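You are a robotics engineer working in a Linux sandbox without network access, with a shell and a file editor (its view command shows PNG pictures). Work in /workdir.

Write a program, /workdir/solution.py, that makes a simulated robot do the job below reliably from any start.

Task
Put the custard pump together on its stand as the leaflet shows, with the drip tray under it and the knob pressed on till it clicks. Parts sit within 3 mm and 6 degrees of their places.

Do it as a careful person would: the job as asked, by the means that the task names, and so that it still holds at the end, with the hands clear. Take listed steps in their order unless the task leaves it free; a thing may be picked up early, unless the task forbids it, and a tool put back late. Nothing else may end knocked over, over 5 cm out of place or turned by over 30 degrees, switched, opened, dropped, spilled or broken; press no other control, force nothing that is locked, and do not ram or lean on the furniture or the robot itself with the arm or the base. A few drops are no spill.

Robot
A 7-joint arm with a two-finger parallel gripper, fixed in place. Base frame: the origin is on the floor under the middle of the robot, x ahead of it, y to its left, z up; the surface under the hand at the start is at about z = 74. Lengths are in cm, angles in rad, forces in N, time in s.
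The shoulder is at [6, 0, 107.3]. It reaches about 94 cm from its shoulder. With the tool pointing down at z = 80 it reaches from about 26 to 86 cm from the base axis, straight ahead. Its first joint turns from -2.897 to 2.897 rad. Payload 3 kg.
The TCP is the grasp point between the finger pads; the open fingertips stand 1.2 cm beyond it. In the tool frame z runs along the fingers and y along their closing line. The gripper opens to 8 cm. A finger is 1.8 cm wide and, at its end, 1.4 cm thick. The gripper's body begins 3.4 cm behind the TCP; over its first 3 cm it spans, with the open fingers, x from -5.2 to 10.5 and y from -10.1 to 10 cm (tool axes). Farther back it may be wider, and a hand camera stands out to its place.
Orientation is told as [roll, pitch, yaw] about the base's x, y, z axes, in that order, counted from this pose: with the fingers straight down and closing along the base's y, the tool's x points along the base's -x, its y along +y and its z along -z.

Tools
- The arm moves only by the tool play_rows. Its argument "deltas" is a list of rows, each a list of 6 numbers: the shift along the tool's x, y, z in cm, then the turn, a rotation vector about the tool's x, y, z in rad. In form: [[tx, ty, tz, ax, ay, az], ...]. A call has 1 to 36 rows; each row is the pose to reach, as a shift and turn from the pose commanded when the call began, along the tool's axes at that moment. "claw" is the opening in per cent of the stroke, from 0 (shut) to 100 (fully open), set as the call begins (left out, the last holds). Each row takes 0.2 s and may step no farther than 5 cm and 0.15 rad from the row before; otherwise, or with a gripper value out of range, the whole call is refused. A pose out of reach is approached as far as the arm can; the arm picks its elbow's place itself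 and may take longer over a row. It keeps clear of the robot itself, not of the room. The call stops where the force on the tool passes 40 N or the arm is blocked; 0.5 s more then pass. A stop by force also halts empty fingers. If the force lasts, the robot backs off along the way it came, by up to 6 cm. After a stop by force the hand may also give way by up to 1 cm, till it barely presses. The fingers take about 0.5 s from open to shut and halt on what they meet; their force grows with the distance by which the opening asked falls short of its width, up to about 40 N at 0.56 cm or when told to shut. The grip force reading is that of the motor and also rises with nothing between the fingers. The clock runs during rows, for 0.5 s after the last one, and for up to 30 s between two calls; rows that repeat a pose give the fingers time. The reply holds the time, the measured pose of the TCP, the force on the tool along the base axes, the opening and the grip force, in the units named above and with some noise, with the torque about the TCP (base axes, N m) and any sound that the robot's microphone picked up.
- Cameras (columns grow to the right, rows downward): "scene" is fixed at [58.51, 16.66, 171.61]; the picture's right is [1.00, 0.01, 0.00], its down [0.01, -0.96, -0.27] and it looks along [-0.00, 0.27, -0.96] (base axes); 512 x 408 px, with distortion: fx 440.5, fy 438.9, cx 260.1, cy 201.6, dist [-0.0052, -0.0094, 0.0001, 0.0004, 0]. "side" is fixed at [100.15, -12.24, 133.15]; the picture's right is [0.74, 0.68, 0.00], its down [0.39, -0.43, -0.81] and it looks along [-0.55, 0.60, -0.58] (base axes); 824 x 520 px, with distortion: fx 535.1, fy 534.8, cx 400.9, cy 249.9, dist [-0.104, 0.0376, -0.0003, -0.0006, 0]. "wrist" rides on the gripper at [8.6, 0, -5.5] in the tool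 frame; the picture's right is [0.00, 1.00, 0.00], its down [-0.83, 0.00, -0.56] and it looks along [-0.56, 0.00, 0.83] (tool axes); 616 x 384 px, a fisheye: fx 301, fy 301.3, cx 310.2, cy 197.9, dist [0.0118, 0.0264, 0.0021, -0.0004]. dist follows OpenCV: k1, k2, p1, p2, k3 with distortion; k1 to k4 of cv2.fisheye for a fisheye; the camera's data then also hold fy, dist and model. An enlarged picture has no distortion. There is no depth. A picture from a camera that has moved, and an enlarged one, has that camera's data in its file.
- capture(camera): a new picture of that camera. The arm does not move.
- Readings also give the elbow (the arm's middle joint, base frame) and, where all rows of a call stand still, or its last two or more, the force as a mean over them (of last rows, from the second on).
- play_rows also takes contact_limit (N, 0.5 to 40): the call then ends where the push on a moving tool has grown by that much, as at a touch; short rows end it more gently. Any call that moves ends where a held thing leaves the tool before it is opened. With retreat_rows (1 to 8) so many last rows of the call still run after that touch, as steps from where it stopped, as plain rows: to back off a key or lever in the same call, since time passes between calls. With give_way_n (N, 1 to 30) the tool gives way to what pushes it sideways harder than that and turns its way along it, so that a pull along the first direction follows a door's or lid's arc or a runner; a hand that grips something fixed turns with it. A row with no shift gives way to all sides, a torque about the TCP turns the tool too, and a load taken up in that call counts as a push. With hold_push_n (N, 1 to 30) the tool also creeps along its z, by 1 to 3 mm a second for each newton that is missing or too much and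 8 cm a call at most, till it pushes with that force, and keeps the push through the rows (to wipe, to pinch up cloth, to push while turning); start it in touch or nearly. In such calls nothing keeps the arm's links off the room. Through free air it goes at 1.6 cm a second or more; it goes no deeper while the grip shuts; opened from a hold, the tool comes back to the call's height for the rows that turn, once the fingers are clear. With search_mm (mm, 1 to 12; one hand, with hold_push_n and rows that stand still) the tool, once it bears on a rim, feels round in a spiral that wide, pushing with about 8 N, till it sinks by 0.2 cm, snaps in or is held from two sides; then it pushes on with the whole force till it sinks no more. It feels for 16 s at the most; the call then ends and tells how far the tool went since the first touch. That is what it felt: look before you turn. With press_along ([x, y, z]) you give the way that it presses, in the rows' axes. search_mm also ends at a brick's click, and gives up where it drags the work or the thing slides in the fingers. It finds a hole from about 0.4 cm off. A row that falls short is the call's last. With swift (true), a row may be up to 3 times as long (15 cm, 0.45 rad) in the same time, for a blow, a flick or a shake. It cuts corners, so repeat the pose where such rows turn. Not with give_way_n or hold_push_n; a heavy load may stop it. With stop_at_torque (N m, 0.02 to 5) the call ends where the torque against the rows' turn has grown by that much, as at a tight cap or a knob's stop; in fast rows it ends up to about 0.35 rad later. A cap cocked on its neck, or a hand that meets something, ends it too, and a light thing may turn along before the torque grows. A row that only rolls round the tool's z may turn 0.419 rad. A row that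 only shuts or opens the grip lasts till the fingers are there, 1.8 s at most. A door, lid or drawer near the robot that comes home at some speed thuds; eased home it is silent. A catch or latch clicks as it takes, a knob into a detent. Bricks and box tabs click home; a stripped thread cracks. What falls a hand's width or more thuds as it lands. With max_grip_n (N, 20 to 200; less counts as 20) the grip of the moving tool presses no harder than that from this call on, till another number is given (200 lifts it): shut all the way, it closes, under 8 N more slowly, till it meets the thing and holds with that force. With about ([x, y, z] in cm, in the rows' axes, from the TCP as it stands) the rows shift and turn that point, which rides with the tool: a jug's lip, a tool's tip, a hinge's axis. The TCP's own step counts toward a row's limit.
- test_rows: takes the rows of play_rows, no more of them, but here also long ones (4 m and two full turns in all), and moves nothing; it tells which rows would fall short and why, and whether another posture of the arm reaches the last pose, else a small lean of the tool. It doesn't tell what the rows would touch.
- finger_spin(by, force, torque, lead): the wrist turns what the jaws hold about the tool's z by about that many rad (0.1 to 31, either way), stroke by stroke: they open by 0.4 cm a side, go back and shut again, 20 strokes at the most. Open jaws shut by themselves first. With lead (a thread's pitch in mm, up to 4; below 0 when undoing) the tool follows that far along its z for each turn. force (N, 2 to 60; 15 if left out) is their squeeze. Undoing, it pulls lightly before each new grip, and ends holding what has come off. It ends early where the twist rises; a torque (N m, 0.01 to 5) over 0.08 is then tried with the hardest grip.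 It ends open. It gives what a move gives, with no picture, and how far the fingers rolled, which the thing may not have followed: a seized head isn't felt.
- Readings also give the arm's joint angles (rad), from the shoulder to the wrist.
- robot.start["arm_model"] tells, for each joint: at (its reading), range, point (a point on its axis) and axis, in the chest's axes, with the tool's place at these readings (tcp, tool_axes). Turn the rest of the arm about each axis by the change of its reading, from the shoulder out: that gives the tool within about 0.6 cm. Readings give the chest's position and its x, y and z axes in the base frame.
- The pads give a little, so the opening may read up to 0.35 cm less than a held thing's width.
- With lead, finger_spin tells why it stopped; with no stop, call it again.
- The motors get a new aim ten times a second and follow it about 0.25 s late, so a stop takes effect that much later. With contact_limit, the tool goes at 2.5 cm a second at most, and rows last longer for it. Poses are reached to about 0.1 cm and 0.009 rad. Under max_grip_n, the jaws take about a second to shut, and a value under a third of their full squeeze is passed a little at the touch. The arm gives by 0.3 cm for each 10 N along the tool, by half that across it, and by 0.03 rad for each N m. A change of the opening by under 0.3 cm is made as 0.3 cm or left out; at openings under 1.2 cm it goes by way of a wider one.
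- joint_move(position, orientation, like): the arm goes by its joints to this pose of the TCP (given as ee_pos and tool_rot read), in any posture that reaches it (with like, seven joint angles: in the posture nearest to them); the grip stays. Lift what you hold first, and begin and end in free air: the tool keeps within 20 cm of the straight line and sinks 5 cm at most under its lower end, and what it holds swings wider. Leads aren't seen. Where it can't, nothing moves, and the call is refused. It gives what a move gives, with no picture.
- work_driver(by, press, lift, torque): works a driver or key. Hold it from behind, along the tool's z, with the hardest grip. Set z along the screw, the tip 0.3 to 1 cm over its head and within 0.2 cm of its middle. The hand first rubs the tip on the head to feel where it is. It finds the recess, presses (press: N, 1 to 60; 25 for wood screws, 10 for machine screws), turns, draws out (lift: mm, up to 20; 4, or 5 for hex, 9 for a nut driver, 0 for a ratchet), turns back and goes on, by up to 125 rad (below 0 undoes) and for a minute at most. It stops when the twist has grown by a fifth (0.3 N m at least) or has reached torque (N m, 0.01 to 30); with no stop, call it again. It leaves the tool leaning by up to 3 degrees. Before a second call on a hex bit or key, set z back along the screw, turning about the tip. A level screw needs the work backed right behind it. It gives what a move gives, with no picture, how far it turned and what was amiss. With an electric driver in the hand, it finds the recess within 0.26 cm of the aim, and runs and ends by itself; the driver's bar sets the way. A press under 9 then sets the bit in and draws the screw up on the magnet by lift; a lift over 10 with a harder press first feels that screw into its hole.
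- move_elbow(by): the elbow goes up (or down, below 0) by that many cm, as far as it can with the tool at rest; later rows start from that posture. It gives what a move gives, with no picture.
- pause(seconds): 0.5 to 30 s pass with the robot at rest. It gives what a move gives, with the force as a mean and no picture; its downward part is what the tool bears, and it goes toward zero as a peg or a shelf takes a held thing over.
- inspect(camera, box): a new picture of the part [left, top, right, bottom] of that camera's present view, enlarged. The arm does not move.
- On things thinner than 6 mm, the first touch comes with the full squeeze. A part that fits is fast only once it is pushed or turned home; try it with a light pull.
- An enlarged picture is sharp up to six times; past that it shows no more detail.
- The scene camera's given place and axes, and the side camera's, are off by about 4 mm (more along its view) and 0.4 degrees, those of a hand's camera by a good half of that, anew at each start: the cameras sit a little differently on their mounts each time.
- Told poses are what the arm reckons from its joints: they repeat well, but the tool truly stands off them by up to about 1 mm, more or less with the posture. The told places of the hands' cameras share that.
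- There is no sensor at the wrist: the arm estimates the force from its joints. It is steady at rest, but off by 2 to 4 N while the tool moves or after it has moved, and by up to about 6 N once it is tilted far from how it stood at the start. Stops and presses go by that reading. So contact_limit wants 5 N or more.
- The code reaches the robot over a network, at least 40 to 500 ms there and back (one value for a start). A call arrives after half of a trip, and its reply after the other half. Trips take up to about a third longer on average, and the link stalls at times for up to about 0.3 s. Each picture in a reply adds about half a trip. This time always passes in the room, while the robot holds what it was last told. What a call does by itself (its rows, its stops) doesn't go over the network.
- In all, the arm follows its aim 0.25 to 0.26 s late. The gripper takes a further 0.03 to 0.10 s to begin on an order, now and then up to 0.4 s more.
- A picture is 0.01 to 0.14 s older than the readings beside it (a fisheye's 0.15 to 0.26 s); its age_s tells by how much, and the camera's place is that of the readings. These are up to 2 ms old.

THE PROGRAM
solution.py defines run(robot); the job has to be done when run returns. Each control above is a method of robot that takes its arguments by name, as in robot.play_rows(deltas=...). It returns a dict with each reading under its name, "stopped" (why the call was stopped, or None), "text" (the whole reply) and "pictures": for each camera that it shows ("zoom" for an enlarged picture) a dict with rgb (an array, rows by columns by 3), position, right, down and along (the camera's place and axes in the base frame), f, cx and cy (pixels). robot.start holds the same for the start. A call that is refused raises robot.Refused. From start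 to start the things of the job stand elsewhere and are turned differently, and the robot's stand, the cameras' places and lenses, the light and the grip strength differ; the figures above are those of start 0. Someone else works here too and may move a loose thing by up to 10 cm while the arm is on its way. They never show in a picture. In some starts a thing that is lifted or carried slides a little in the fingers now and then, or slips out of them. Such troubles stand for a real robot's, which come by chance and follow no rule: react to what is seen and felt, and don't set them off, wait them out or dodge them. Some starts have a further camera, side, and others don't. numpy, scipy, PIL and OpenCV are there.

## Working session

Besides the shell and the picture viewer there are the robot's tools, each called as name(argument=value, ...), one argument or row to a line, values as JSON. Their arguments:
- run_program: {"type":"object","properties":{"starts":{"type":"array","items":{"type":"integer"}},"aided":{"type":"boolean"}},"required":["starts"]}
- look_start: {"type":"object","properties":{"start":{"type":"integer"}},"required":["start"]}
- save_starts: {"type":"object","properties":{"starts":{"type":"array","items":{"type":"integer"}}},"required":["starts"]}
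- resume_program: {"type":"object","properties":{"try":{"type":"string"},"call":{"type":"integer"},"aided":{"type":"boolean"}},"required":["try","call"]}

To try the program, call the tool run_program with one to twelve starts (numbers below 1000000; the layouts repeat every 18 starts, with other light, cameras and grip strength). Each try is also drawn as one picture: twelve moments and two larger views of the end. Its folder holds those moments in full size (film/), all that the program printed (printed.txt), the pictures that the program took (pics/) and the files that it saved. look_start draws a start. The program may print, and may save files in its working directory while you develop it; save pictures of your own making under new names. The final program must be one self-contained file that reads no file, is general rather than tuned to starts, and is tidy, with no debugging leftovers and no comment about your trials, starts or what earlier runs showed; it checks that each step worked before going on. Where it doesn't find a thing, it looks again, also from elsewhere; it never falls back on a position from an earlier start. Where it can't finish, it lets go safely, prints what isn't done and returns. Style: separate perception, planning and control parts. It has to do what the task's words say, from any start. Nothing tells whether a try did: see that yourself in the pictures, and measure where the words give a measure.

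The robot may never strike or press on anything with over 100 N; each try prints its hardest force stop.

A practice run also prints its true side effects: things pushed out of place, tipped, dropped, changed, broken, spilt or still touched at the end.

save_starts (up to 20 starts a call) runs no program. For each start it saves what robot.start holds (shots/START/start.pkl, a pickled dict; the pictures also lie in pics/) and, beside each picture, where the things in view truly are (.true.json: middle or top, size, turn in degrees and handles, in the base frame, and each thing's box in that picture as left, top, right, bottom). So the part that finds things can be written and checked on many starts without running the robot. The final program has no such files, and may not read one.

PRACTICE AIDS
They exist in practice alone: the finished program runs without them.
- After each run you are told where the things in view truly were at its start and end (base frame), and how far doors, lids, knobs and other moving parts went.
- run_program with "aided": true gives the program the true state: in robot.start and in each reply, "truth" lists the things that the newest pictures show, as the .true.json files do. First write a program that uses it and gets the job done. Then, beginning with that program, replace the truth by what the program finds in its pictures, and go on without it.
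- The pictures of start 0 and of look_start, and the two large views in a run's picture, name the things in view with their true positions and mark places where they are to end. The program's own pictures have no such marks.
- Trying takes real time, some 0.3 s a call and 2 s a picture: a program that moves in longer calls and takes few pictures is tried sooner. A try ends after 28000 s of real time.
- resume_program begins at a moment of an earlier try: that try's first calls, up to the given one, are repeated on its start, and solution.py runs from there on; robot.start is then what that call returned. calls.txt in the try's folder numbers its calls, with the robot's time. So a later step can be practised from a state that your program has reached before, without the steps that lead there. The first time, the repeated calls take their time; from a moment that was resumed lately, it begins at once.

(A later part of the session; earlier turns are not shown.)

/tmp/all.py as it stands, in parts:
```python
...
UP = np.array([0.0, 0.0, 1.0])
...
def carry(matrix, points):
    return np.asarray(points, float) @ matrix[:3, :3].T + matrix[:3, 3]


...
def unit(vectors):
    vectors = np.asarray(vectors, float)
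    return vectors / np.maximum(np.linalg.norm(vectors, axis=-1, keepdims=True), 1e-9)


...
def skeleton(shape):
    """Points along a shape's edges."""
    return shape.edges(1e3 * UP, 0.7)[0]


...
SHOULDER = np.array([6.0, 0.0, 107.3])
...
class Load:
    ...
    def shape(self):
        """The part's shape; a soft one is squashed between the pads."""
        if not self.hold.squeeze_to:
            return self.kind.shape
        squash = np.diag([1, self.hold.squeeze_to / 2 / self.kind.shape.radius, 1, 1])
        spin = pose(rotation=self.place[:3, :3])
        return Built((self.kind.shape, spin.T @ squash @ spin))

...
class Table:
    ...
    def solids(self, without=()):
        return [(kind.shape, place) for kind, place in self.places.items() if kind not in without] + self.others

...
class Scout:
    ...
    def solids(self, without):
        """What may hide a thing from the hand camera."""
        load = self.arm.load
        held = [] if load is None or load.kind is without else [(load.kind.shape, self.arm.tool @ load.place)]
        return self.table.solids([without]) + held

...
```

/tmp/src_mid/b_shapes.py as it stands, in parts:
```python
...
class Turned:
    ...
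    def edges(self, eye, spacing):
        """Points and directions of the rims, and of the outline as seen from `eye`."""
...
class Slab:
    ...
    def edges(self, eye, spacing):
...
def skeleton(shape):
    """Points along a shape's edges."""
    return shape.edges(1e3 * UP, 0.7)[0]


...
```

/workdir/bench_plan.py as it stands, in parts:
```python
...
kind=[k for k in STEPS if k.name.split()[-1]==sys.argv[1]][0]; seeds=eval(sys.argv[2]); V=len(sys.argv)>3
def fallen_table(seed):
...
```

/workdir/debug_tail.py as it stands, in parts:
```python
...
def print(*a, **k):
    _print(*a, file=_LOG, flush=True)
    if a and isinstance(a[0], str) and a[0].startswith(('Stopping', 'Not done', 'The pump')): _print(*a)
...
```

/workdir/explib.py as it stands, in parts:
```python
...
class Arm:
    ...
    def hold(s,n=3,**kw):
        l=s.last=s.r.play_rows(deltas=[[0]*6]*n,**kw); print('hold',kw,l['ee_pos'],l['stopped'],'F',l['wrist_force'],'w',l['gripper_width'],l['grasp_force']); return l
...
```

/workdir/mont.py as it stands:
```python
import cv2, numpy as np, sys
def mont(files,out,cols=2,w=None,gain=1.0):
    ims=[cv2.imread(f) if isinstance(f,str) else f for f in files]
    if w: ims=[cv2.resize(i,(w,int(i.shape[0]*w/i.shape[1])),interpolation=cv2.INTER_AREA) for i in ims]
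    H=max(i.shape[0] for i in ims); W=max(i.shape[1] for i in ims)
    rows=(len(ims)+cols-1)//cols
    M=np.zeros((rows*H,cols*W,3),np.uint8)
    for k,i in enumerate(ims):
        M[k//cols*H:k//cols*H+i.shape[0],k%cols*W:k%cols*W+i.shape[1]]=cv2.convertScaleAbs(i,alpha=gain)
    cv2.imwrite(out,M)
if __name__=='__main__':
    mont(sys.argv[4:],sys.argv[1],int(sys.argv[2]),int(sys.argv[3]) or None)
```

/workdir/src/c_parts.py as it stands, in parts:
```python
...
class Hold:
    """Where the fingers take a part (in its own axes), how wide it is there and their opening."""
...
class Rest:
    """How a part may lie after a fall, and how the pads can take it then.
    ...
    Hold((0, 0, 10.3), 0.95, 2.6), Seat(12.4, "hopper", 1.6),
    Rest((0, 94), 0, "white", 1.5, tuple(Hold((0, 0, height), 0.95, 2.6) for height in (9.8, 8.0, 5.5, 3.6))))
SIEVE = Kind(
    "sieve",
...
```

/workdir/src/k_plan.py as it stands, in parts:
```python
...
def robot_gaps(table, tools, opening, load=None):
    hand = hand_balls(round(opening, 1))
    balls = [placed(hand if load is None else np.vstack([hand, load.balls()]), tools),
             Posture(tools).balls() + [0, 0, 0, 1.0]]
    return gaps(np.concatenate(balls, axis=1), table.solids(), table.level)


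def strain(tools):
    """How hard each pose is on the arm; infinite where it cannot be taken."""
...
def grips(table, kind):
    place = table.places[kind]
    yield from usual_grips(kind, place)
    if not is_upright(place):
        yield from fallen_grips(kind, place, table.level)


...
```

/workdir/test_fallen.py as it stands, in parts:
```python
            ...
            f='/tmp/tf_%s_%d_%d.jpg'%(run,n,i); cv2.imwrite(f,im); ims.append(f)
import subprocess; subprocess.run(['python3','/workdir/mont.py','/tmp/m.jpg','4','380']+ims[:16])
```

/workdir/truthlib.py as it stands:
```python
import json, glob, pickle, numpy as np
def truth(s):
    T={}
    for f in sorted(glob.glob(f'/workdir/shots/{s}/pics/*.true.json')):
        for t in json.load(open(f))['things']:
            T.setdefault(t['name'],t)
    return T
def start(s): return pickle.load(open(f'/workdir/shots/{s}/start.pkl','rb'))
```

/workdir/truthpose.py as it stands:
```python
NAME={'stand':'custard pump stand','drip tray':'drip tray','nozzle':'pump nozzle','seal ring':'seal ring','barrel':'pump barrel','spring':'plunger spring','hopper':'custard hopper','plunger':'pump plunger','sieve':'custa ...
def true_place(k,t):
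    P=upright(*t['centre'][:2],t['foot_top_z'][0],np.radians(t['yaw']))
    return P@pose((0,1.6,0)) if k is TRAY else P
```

```bash
cd /workdir && cat src/f_find.py; sed -n 1,142p src/d_view.py
```

```text
# ======================================================================================
# Perception: finding things anywhere on the table
# ======================================================================================

def ramp(values, low, high):
    return np.clip((values - low) / (high - low), 0, 1)


def colour_maps(rgb, grey):
    """For each pixel, how far it is of each colour, given the table's grey."""
    red, green, blue = np.moveaxis((np.float32(rgb) + 6) / (np.float32(grey) + 6), -1, 0)
    light = (red + green + blue) / 3
    redder, warmer, bluer = (red - green) / (red + green), (green - blue) / (green + blue), (blue - red) / (blue + red)
    plain = ramp(np.maximum(np.abs(redder), np.abs(warmer)), 0.17, 0.09)
    return {"blue": ramp(bluer, 0.05, 0.14) * ramp(warmer, 0.0, -0.04),
            "red": ramp(redder, 0.22, 0.36) * ramp(warmer - redder, 0.05, -0.1),
            "green": ramp(redder, -0.08, -0.2) * ramp(warmer, 0.04, 0.12),
            "yellow": ramp(warmer, 0.1, 0.25) * ramp(redder, 0.21, 0.15) * ramp(redder, -0.08, -0.02),
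            "brown": ramp(warmer, 0.05, 0.15) * ramp(redder, 0.09, 0.16) * ramp(redder, 0.42, 0.34) * ramp(light, 1.15, 0.95),
            "white": ramp(light, 1.12, 1.35) * plain,
            "dark": ramp(light, 0.68, 0.42) * ramp(np.maximum(np.abs(red - green), np.abs(green - blue)), 0.2, 0.12),
            "steel": ramp(np.abs(light - 0.95), 0.15, 0.4) * plain,
            "": np.zeros_like(light)}


class Overview:
    """One view of the table, laid out as a map round a centre."""

    CELL = 0.2

    def __init__(self, view, centre, radius, grey=None):
        self.view, self.open = view, np.ones(view.rgb.shape[:2], np.float32)
        steps = np.arange(-radius, radius, self.CELL)
        self.grid = np.dstack([*np.meshgrid(steps, steps), np.zeros((len(steps), len(steps)))]) + centre
        self.grey = self._table_grey() if grey is None else grey
        self.colours = colour_maps(view.rgb, self.grey)

    def _table_grey(self):
        view, points = self.view, self.grid[::4, ::4].reshape(-1, 3)
        points = points[view.shows(view.project(points))]
        if view.screens is not None and len(points):
            points = points[~hidden(points + 0.1 * UP, view.eye, view.screens, 25.0)]
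        colours = sample(view.rgb, view.project(points)[None])[0] if len(points) else view.rgb[0]
        spread = np.ptp(np.float32(colours), axis=1) / (colours.max(axis=1) + 1.0)
        return np.median(colours[spread <= np.median(spread)], axis=0)

    def cover(self, shape, place):
        """Leaves the outline of a known thing out of later searches."""
        local = carry(inverse(self.view.camera) @ place, skeleton(shape))
        if np.sum(local[:, 2] > 1) > 2:
            cv2.fillConvexPoly(self.open, cv2.convexHull(np.int32(self.view.pixels(local[local[:, 2] > 1]))), 0)

    def cover_balls(self, balls):
        for ball in balls:
            centre = np.int32(self.view.project(ball[:3])).tolist()
            cv2.circle(self.open, centre, int(ball[3] * self.view.scale(ball[:3])) + 1, 0, -1)

    def _disc(self, inner, outer):
        steps = np.arange(-np.ceil(outer / self.CELL), np.ceil(outer / self.CELL) + 1) * self.CELL
        across, along = np.meshgrid(steps, steps)
        radius = np.hypot(across, along)
        band = ramp(radius, inner - self.CELL, inner) * ramp(radius, outer + self.CELL / 2, outer - self.CELL / 2)
        return np.float32(band / band.sum()), np.arctan2(along, across)

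    def likeness(self, look):
        """For each cell, how far the colours and edges there are those of `look`."""
        pixels = self.view.project(self.grid + look.height * UP)
        shown = sample(self.open, pixels) * self.view.shows(pixels)
        colour = sample(self.colours[look.colour], pixels) * shown
        beyond = look.outer * (1.65 if look.turns > 8 else 1.0) + 0.7
        score = (cv2.filter2D(colour, -1, self._disc(look.inner, look.outer)[0])
                 - cv2.filter2D(colour, -1, self._disc(beyond, beyond + 0.9)[0]))
        if look.rim:
            flat = cv2.GaussianBlur(np.float32(sample(self.view.rgb, pixels)), (0, 0), 0.8)
            across, along = cv2.Sobel(flat, -1, 1, 0, scale=0.25), cv2.Sobel(flat, -1, 0, 1, scale=0.25)
            energy = (across ** 2 + along ** 2).mean(axis=2) + 60
            band, angle = self._disc(look.rim - 0.1, look.rim + 0.15)
            roundness = sum(cv2.filter2D(moment.mean(axis=2) / energy * shown, -1, band * wave(2 * angle))
                            for moment, wave in ((across ** 2 - along ** 2, np.cos), (2 * across * along, np.sin)))
            score += 0.8 * roundness * (ramp(score, 0.0, 0.25) if look.colour else 1)
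        return score * self.view.shows(pixels)

    def _peaks(self, score, least, apart):
        """The score's peaks as (score, point), highest first."""
        size = 2 * int(apart / self.CELL) + 1
        peaks = (score > least) & (score >= cv2.dilate(score, np.ones((size, size), np.uint8)))
        return sorted(zip(score[peaks], self.grid[peaks]), key=lambda peak: -peak[0])

    def strays(self, kind, earlier=None):
        """Patches that have the kind's colour and size, however it lies, as (likeness, point).

        What an earlier view showed too, or lies on a known thing, counts for less.
        """
        patch = self.colours[kind.rest.colour] * (0.35 + 0.65 * self.open)
        if earlier is not None:
            change = np.abs(self.view.softened(1.0) / (earlier.softened(1.0) + 8) - 0.95).max(axis=2)
            patch = patch * ramp(cv2.dilate(change, np.ones((3, 3), np.uint8)), 0.12, 0.3)
        radius = min(kind.look.outer + 0.3, 4.5)
        pixels = self.view.project(self.grid + min(radius, 2.5) * UP)
        patch = sample(patch, pixels) * self.view.shows(pixels)
        score = (cv2.filter2D(patch, -1, self._disc(0, radius)[0])
                 - cv2.filter2D(patch, -1, self._disc(radius + 1.5, radius + 3)[0]))
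        return self._peaks(score, 0.08, radius + 1.5)

    def find(self, kind, count=3):
        """Upright places where the kind may stand, best first, scored by colour and edges."""
        matches = []
        for likeness, point in self._peaks(self.likeness(kind.look), 0.2, max(kind.look.outer, 1.5))[:count]:
            turns = kind.look.turns if kind.look.turns > 8 else 1
            slack = np.array([1, 1, 0, 0, 0, 0.2 * (turns > 1)])
            match = locate(self.view, kind.shape, spun(upright(*point), turns), 2.6 if turns > 1 else 0.5, slack)
            matches.append(Match(match.place, 0.5 * likeness + match.score))
        return sorted(matches, key=lambda match: -match.score)

    def find_leaflet(self, near):
        """The leaflet that faces the robot's side of the table from behind the point `near`."""
        width, length = LEAFLET_SIZE
        foot, side = np.linspace(-0.48, 0.48, 25) * width, np.linspace(0.03, 0.6, 7) * length
        border = np.r_[np.c_[foot, 0 * foot], np.c_[0 * side - width / 2, side], np.c_[0 * side + width / 2, side]]
        inward = np.r_[np.tile([0, 1], (25, 1)), np.tile([1, 0], (7, 1)), np.tile([-1, 0], (7, 1))]
        face = LEAFLET.members[0][1]
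        inside, outside = (carry(face, np.c_[border + sign * inward, np.zeros(len(border))]) for sign in (0.9, -0.9))
        white = cv2.GaussianBlur(self.colours["white"], (0, 0), 0.5 * self.view.scale(near))
        offsets = np.array([(x, y, 0) for x in np.arange(-24, 24.1, 1.2) for y in np.arange(5, 45, 0.7)])
        best = Match(np.eye(4), -1.0)
        for yaw in heading(near) - np.pi / 2 + np.radians(np.arange(-70, 71, 3)):
            frame = upright(*near, yaw)
            pixels = [self.view.project(carry(frame, offsets[:, None] + points)) for points in (inside, outside)]
            shown = self.view.shows(pixels[0]) & self.view.shows(pixels[1])
            scores = np.mean((sample(white, pixels[0]) - sample(white, pixels[1])) * shown, axis=1)
            if scores.max() > best.score:
                best = Match(frame @ pose(offsets[scores.argmax()]), float(scores.max()))
        refined = polish([self.view], LEAFLET, best.place, np.array([1, 1, 0, 0, 0, 0.05]), best.place)
        return Match(refined.place, best.score)


# ======================================================================================
# Perception: pictures and fitting shapes to their edges
# ======================================================================================

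class View:
    """A picture with its camera.

    `mount` corrects the told camera pose, in the camera's axes; `screens` is a shape that hides what is behind it;
    `heed`, if set, tells for each pixel how far edges next to it count.
    """

    def __init__(self, picture, mount=None):
        self.rgb = np.ascontiguousarray(picture["rgb"][..., :3])
        self.size = np.array(self.rgb.shape[1::-1])
        self.gain = float(np.clip(130 / (np.percentile(self.rgb[::8, ::8], 70) + 1), 1, 3))
        axes = np.column_stack([picture[name] for name in ("right", "down", "along")])
        self.told = pose(picture["position"], Rotation.from_matrix(axes).as_matrix())
        self.camera = self.told if mount is None else self.told @ mount
        self.focal = np.array([picture["f"], picture.get("fy", picture["f"])])
        self.middle = np.array([picture["cx"], picture["cy"]])
        self.lens = picture.get("model")
        self.dist = picture.get("dist")
        self.screens = self.heed = None
        self._slopes = {}

    @property
    def eye(self):
        return self.camera[:3, 3]

    def pixels(self, local):
        """Pixels of points given in the camera's axes."""
        flat = local[..., :2] / np.maximum(local[..., 2:], 1e-3)
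        squared = np.sum(flat ** 2, axis=-1, keepdims=True)
        if self.lens == "fisheye":
            angle = np.arctan(np.sqrt(squared))
            bent = angle * (1 + sum(k * angle ** (2 * n + 2) for n, k in enumerate(self.dist)))
            flat = flat * bent / np.maximum(np.sqrt(squared), 1e-9)
        elif self.lens:
            k1, k2, p1, p2, k3 = self.dist
            squared = np.minimum(squared, 1.5)
            skew = np.array([p2, p1])
            flat = (flat * (1 + squared * (k1 + squared * (k2 + squared * k3)) + 2 * (flat @ skew)[..., None])
                    + skew * squared)
        return flat * self.focal + self.middle

    def project(self, points):
        return self.pixels(carry(inverse(self.camera), points))

    def shows(self, pixels, margin=2):
        return np.all((pixels >= margin) & (pixels <= self.size - 1 - margin), axis=-1)

    def scale(self, point):
        """Pixels per cm at a point."""
        return self.focal[0] / max(carry(inverse(self.camera), point)[2], 1.0)

    def softened(self, blur):
        """The picture blurred and, where it is dim, brightened."""
        return cv2.GaussianBlur(np.float32(self.rgb) * self.gain, (0, 0), blur)

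    def slopes(self, blur):
        """The colour gradient's second moments (xx, xy, yy) at each pixel."""
        blur = max(0.8, round(blur * 2) / 2)
        if blur not in self._slopes:
            soft = self.softened(blur)
            across = cv2.Sobel(soft, -1, 1, 0, scale=blur * 2.5 / 8)
            down = cv2.Sobel(soft, -1, 0, 1, scale=blur * 2.5 / 8)
            self._slopes[blur] = np.dstack([(across * across).mean(axis=2), (across * down).mean(axis=2),
                                            (down * down).mean(axis=2)])
            if self.heed is not None:
                self._slopes[blur] *= np.minimum(4 * cv2.GaussianBlur(self.heed, (0, 0), blur + 2), 1)[..., None] ** 2
        return self._slopes[blur]


def sample(image, pixels):
    """Image values at fractional pixels, given as a 2-D array of pairs."""
    pixels = np.float32(pixels)
    return cv2.remap(image, pixels[..., 0], pixels[..., 1], cv2.INTER_LINEAR, borderMode=cv2.BORDER_REPLICATE)


def hidden(points, eye, shape, depth=14.0):
    """Which points the shape hides from the eye."""
    steps = np.concatenate([np.arange(0.06, 1.0, 0.05), np.arange(1.0, depth, 0.12)])
    return shape.contains(points[:, None] + unit(eye - points)[:, None] * steps[:, None]).any(axis=1)


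class Tracing:
    """The edges of a shape that one view shows, at a supposed pose; `share` is their part of those that face it."""

    def __init__(self, view, shape, place, count=260):
        self.view = view
        eye = carry(inverse(place), view.eye)
        finest = 2.0 / view.scale(place[:3, 3])
        spacing = max(len(skeleton(shape)) * 0.35 / count, finest)
        for _ in range(2):
            points, directions = shape.edges(eye, spacing)
            facing = ~hidden(points, eye, shape)
            shown = facing & view.shows(view.project(carry(place, points)), 4)
            if view.screens is not None and shown.any():
                shown[shown] = ~hidden(carry(place, points[shown]), view.eye, view.screens, 25.0)
            self.points, self.directions, self.share = points[shown], directions[shown], shown.sum() / max(facing.sum(), 1)
            if len(self.points) > 0.6 * count or spacing < 1.3 * finest:
                break
            spacing = max(spacing * max(len(self.points) / count, 0.15), finest)

    def pixels(self, place):
        return self.view.project(carry(place, self.points))

    def normals(self, place):
        along = unit(self.view.project(carry(place, self.points + 0.01 * self.directions)) - self.pixels(place))
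        return along[:, ::-1] * [1, -1]

    def agreement(self, place, others, blur):
        """For each of the other poses, the mean sign of a matching edge under the traced points."""
        if not len(self.points):
            return np.zeros(len(others))
        across, down = np.float32(self.normals(place)).T
        to_camera = inverse(self.view.camera) @ others
        local = self.points @ to_camera[:, :3, :3].transpose(0, 2, 1) + to_camera[:, None, :3, 3]
        xx, xy, yy = np.moveaxis(sample(self.view.slopes(blur), self.view.pixels(local)), -1, 0)
        strength = np.sqrt(xx + yy + 1e-6)
        aligned = (xx * across ** 2 + 2 * xy * across * down + yy * down ** 2) / strength ** 2
        return np.mean((aligned ** 4 - 0.27) * strength / (strength + 12), axis=1)

    def nearest_edges(self, place, reach):
        """Pixels, normals and weights of the best edge within reach of each traced point."""
        pixels, normals = self.pixels(place), self.normals(place)
        steps = np.arange(-np.ceil(reach) - 2, np.ceil(reach) + 2.1, 0.5)
        lines = pixels[:, None] + steps[:, None] * normals[:, None]
        soft = self.view.softened(0.7)
        beside = normals[:, None, ::-1] * [1, -1]
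        colours = np.mean([sample(soft, lines + side * beside) for side in (-2, -1, 0, 1, 2)], axis=0)
        slope = np.sqrt(np.mean((colours[:, 4:] - colours[:, :-4]) ** 2, axis=2))
        before, here, after = slope[:, :-2], slope[:, 1:-1], slope[:, 2:]
        steps = steps[3:-3]
        merit = np.where((here >= before) & (here > after), np.sqrt(here), 0) * np.exp(-(steps / reach) ** 2)
        best = (np.arange(len(pixels)), merit.argmax(axis=1))
        curve = np.minimum(before[best] - 2 * here[best] + after[best], -1e-6)
        offset = steps[best[1]] + np.clip(0.25 * (before[best] - after[best]) / curve, -0.5, 0.5)
        strength = np.where(merit[best] > 0, np.maximum(here[best] - 1.5, 0), 0)
        return pixels + offset[:, None] * normals, normals, strength / (strength + 6)
```

View /workdir/start0/pics/000_scene.png

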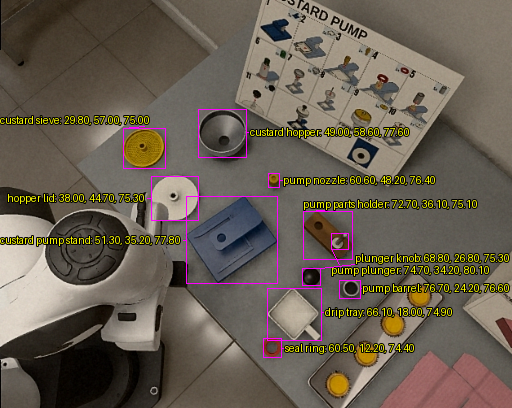

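```bash
cd /workdir && cat devlib.py | head -60; cat > /tmp/why.py <<'EOF'
import sys
sys.argv=['x','plunger','[]']
exec(open('/workdir/bench_plan.py').read())
import matplotlib
EOF
python3 -c "import matplotlib" 2>&1
cat > /workdir/why.py <<'EOF'
import sys
name,seeds_=sys.argv[1],eval(sys.argv[2])
sys.argv=['x',name,'[]']
exec(open('/workdir/bench_plan.py').read())
ims=[]
for seed in seeds_:
    t=fallen_table(seed); c=t.places[kind][:3,3]
    im=np.full((400,400,3),255,np.uint8)
    for sh,pl in t.solids():
        p=carry(pl,skeleton(sh)); 
        for q in p:
            col=(0,0,255) if sh is kind.shape else (int(min(255,(q[2]-74)*14)),120,0)
            cv2.circle(im,(int(200+(q[0]-c[0])*8),int(200-(q[1]-c[1])*8)),1,col,-1)
    d=unit((SHOULDER-c)*[1,1,0]); cv2.arrowedLine(im,(40,40),(int(40+30*d[0]),int(40-30*d[1])),(0,0,0),2)
    cv2.putText(im,'%d r=%.0f'%(seed,np.linalg.norm((c-SHOULDER)[:2])),(100,20),0,.6,(0,0,0),1); ims.append(im)
    names=['table']+[k.name for k in t.places]+['other']*len(t.others)
    best=[]
    for price,load,options in grips(t,kind):
        for o in options:
            s=strain(o).max()
            if not np.isfinite(s): continue
            g=robot_gaps(t,o,load.hold.opening).min(axis=1)
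            best.append((g.min(),names[g.argmin()],load.hold.point,round(np.degrees(np.arccos(-o[-1][2,2])))))
    best.sort(key=lambda b:-b[0]); print(seed,len(best),[(round(b[0],2),)+b[1:] for b in best[:3]])
while len(ims)%3: ims.append(ims[0]*0)
cv2.imwrite('/tmp/m.jpg',np.vstack([np.hstack(ims[i:i+3]) for i in range(0,len(ims),3)]))
EOF
python3 why.py plunger "[1,3,5,9,12,14,15,16,17]"
```

```text
import glob,sys,time,pickle
sys.path.insert(0,'/workdir')
SRC=''.join(open(f).read() for f in sorted(glob.glob('/workdir/src/*.py')))
exec(compile(SRC,'/tmp/all.py','exec')); open('/tmp/all.py','w').write(SRC)
from truthlib import truth,start
import mont
np.set_printoptions(precision=2,suppress=True,linewidth=170)
exec(open('/workdir/truthpose.py').read())
def leaflets():
    try: return pickle.load(open('/workdir/leaflets.pkl','rb'))
    except Exception:
        L=[]
        for s in range(18):
            c=np.array(truth(s)['custard pump stand']['centre']); c[2]=74
            L.append(Overview(View(start(s)['pictures']['scene']),c,48).find_leaflet(c).place)
        pickle.dump(L,open('/workdir/leaflets.pkl','wb')); return L
def truth_table(s):
    import json
    T=truth(s); places={k:true_place(k,T[NAME[k.name]]) for k in (STAND,)+STEPS}; places[HOLDER]=places[PLUNGER]@pose(-POCKET)
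    tarts={tuple(t['centre']) for f in glob.glob(f'/workdir/shots/{s}/pics/*.true.json') for t in json.load(open(f))['things'] if t['name']=='tartlet'}
    t=Table(74.,places,[],[(LEAFLET,leaflets()[s])]+[(TARTLET.shape,upright(c[0],c[1],74)) for c in tarts]+[(UNDER_TARTLET,upright(c[0],c[1],74)) for c in tarts]); t.note_ground(); return t
def loadpic(f):
    import json
    d=json.load(open(f[:-3]+'json')); d['rgb']=cv2.imread(f)[:,:,::-1].copy(); return d
def draw(view,shape,place,tag=''):
    im=view.rgb[:,:,::-1].copy()
    for u in Tracing(view,shape,place).pixels(place): cv2.circle(im,tuple(np.int32(np.round(u*16))),14,(255,0,255),-1,cv2.LINE_AA,4)
    cv2.putText(im,tag,(5,22),0,.7,(0,255,0),2); return im
KINDS={k.name:k for k in (STAND,HOLDER,TARTLET)+STEPS}
def load_views(run,d):
    out=[]
    for v in d['views']:
        view=View(loadpic(picfiles(run)[v['n']]),v['mount'])
        if v['screens']:
            view.screens=Built(*[(({'leaflet':LEAFLET,'under':UNDER_TARTLET}.get(s) or KINDS[s].shape) if isinstance(s,str) else Slab(*s),p) for s,p in v['screens']])
        out.append(view)
    return out
def records(run,fn): return [d for d in pickle.load(open('/workdir/runs/%s/fits.pkl'%run,'rb')) if d['fn']==fn]
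def err(kind,place,t):
    c=carry(place,[0,-1.6*(kind is TRAY),0.9 if kind is TRAY else kind.shape.height/2])
    return c-t['centre']

@cache
def picfiles(run):
    import re
    ns=[int(m) for m in re.findall(r'#(\d+) (?:inspect|capture)',open('/workdir/runs/%s/log.txt'%run).read())]
    fs=sorted((f for f in glob.glob('/workdir/runs/%s/pics/*.png'%run) if '/000_' not in f),key=lambda f:int(f.split('/')[-1].split('_')[0]))
    return dict(zip(ns,fs[-len(ns):]))
Traceback (most recent call last):
  File "<string>", line 1, in <module>
    import matplotlib
ModuleNotFoundError: No module named 'matplotlib'
plunger ok 0 of 0
1 41 [(np.float64(-0.9), 'parts holder', (0, 0, 5.5), 34), (np.float64(-0.9), 'parts holder', (0, 0, 5.5), 34), (np.float64(-0.94), 'table', (0, 0, 5.5), 34)]
3 55 [(np.float64(-0.96), 'table', (0, 0, 8.0), 34), (np.float64(-2.18), 'hopper', (0, 0, 8.0), 18), (np.float64(-2.18), 'hopper', (0, 0, 8.0), 18)]
5 36 [(np.float64(-5.38), 'hopper', (0, 0, 8.0), 42), (np.float64(-5.38), 'hopper', (0, 0, 8.0), 42), (np.float64(-5.53), 'hopper', (0, 0, 5.5), 26)]
9 119 [(np.float64(-0.5), 'parts holder', (0, 0, 5.5), 0), (np.float64(-0.5), 'parts holder', (0, 0, 5.5), 0), (np.float64(-0.5), 'parts holder', (0, 0, 5.5), 0)]
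12 54 [(np.float64(-2.16), 'other', (0, 0, 3.6), 10), (np.float64(-2.16), 'other', (0, 0, 3.6), 10), (np.float64(-2.16), 'other', (0, 0, 8.0), 0)]
14 20 [(np.float64(-1.49), 'hopper', (0, 0, 3.6), 34), (np.float64(-1.49), 'hopper', (0, 0, 3.6), 34), (np.float64(-1.74), 'parts holder', (0, 0, 3.6), 34)]
15 50 [(np.float64(-0.34), 'parts holder', (0, 0, 5.5), 0), (np.float64(-0.34), 'parts holder', (0, 0, 5.5), 0), (np.float64(-0.34), 'parts holder', (0, 0, 5.5), 0)]
16 54 [(np.float64(-3.57), 'hopper', (0, 0, 8.0), 0), (np.float64(-3.57), 'hopper', (0, 0, 8.0), 0), (np.float64(-4.34), 'hopper', (0, 0, 8.0), 10)]
17 45 [(np.float64(-0.99), 'stand', (0, 0, 8.0), 34), (np.float64(-0.99), 'stand', (0, 0, 8.0), 34), (np.float64(-2.16), 'hopper', (0, 0, 3.6), 10)]
```

View /tmp/m.jpg

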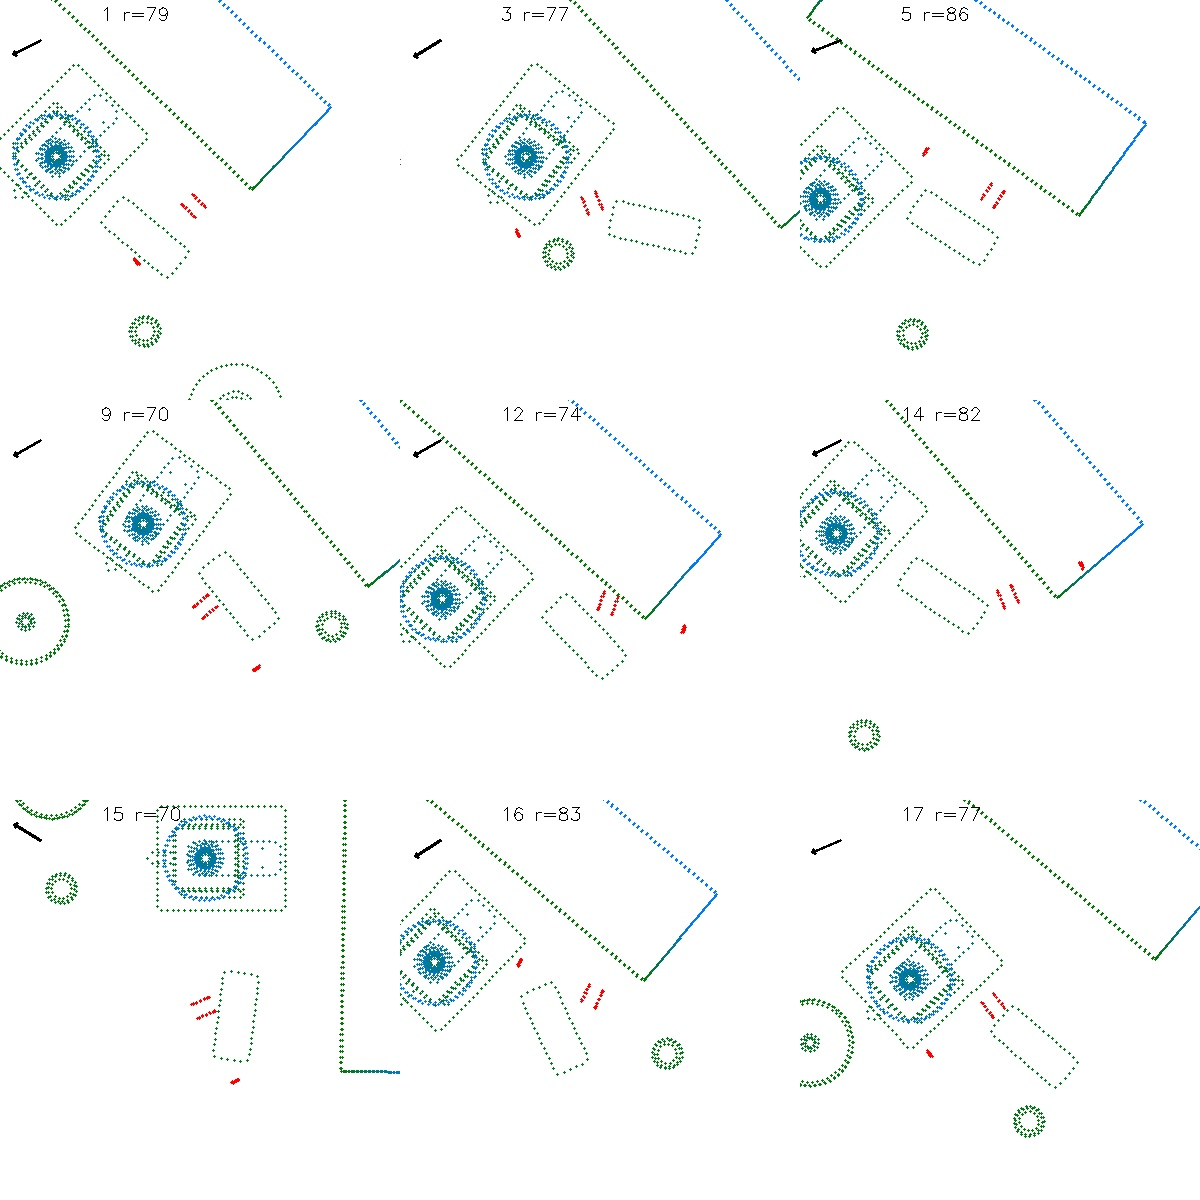

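```bash
cd /workdir && python3 - <<'EOF'
import re
p='src/b_shapes.py'; s=open(p).read()
s=s.replace('''    """Points along a shape's edges."""
    return shape.edges(1e3 * UP, 0.7)[0]''','''    """Points along a shape's edges and along its outline as seen from the side."""
    return shape.edges(np.array([1e3, 0, 0]), 0.7)[0]''')
open(p,'w').write(s)
p='src/c_parts.py'; s=open(p).read()
s=s.replace('''    Rest((0, 94), 0, "white", 1.5, tuple(Hold((0, 0, height), 0.95, 2.6) for height in (9.8, 8.0, 5.5, 3.6))))''','''    Rest((0, 94), 0, "white", 1.5,
         (*(Hold((0, 0, height), 0.95, 2.6) for height in (10.3, 8.0, 5.5, 3.6)), Hold((0, 0, 1.1), 2.35, 3.8))))''')
open(p,'w').write(s)
EOF
(python3 bench_plan.py plunger "range(0,18,2)" > /tmp/a.txt &  python3 bench_plan.py plunger "range(1,18,2)" > /tmp/b.txt; wait); cat /tmp/a.txt /tmp/b.txt
```

```text
plunger 0 94@[77. 37.] > 94 > 0 fit 1  4s
plunger 2 94@[58. 32.] > 94 > 0 fit 1  5s
plunger 4 94@[48. 50.] > 94 > 0 fit 1  6s
plunger 6 94@[77. 25.] > 94 > 0 fit 1  4s
plunger 8 94@[73. 24.] > 94 > 0 fit 1  4s
plunger 10 94@[76. 29.] > 94 > 0 fit 1  5s
plunger 12 94@[68. 28.] > 94 > 0 fit 1  4s
plunger 14 94@[78. 38.] > 94 > 0 fit 1  4s
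plunger 16 94@[75. 46.] fit inf FAIL graspable=False 5s
plunger ok 8 of 9
plunger 1 94@[61. 35.] fit inf FAIL graspable=False 10s
plunger 3 94@[83. 32.] fit inf FAIL graspable=False 4s
plunger 5 94@[85. 34.] fit inf FAIL graspable=False 5s
plunger 7 94@[69. 42.] > 94 > 0 fit 1  5s
plunger 9 94@[66. 35.] fit inf FAIL graspable=False 9s
plunger 11 94@[72. 19.] > 94 > 0 fit 1  4s
plunger 13 94@[78. 16.] > 0 fit 1  1s
plunger 15 94@[ 65. -35.] > 0 fit 1  1s
plunger 17 94@[76. 33.] fit inf FAIL graspable=False 6s
plunger ok 4 of 9
```

```bash
cd /workdir && python3 why.py plunger "[1,3,5,9,16,17]"
```

```text
plunger ok 0 of 0
1 163 [(np.float64(-0.54), 'parts holder', (0, 0, 8.0), 0), (np.float64(-0.54), 'parts holder', (0, 0, 8.0), 0), (np.float64(-0.55), 'parts holder', (0, 0, 8.0), 10)]
3 0 []
5 36 [(np.float64(-5.38), 'hopper', (0, 0, 8.0), 42), (np.float64(-5.38), 'hopper', (0, 0, 8.0), 42), (np.float64(-5.53), 'hopper', (0, 0, 5.5), 26)]
9 163 [(np.float64(-0.5), 'parts holder', (0, 0, 5.5), 0), (np.float64(-0.5), 'parts holder', (0, 0, 5.5), 0), (np.float64(-0.5), 'parts holder', (0, 0, 5.5), 0)]
16 68 [(np.float64(-3.57), 'hopper', (0, 0, 8.0), 0), (np.float64(-3.57), 'hopper', (0, 0, 8.0), 0), (np.float64(-4.34), 'hopper', (0, 0, 8.0), 10)]
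17 65 [(np.float64(-0.99), 'stand', (0, 0, 8.0), 34), (np.float64(-0.99), 'stand', (0, 0, 8.0), 34), (np.float64(-2.16), 'hopper', (0, 0, 3.6), 10)]
```

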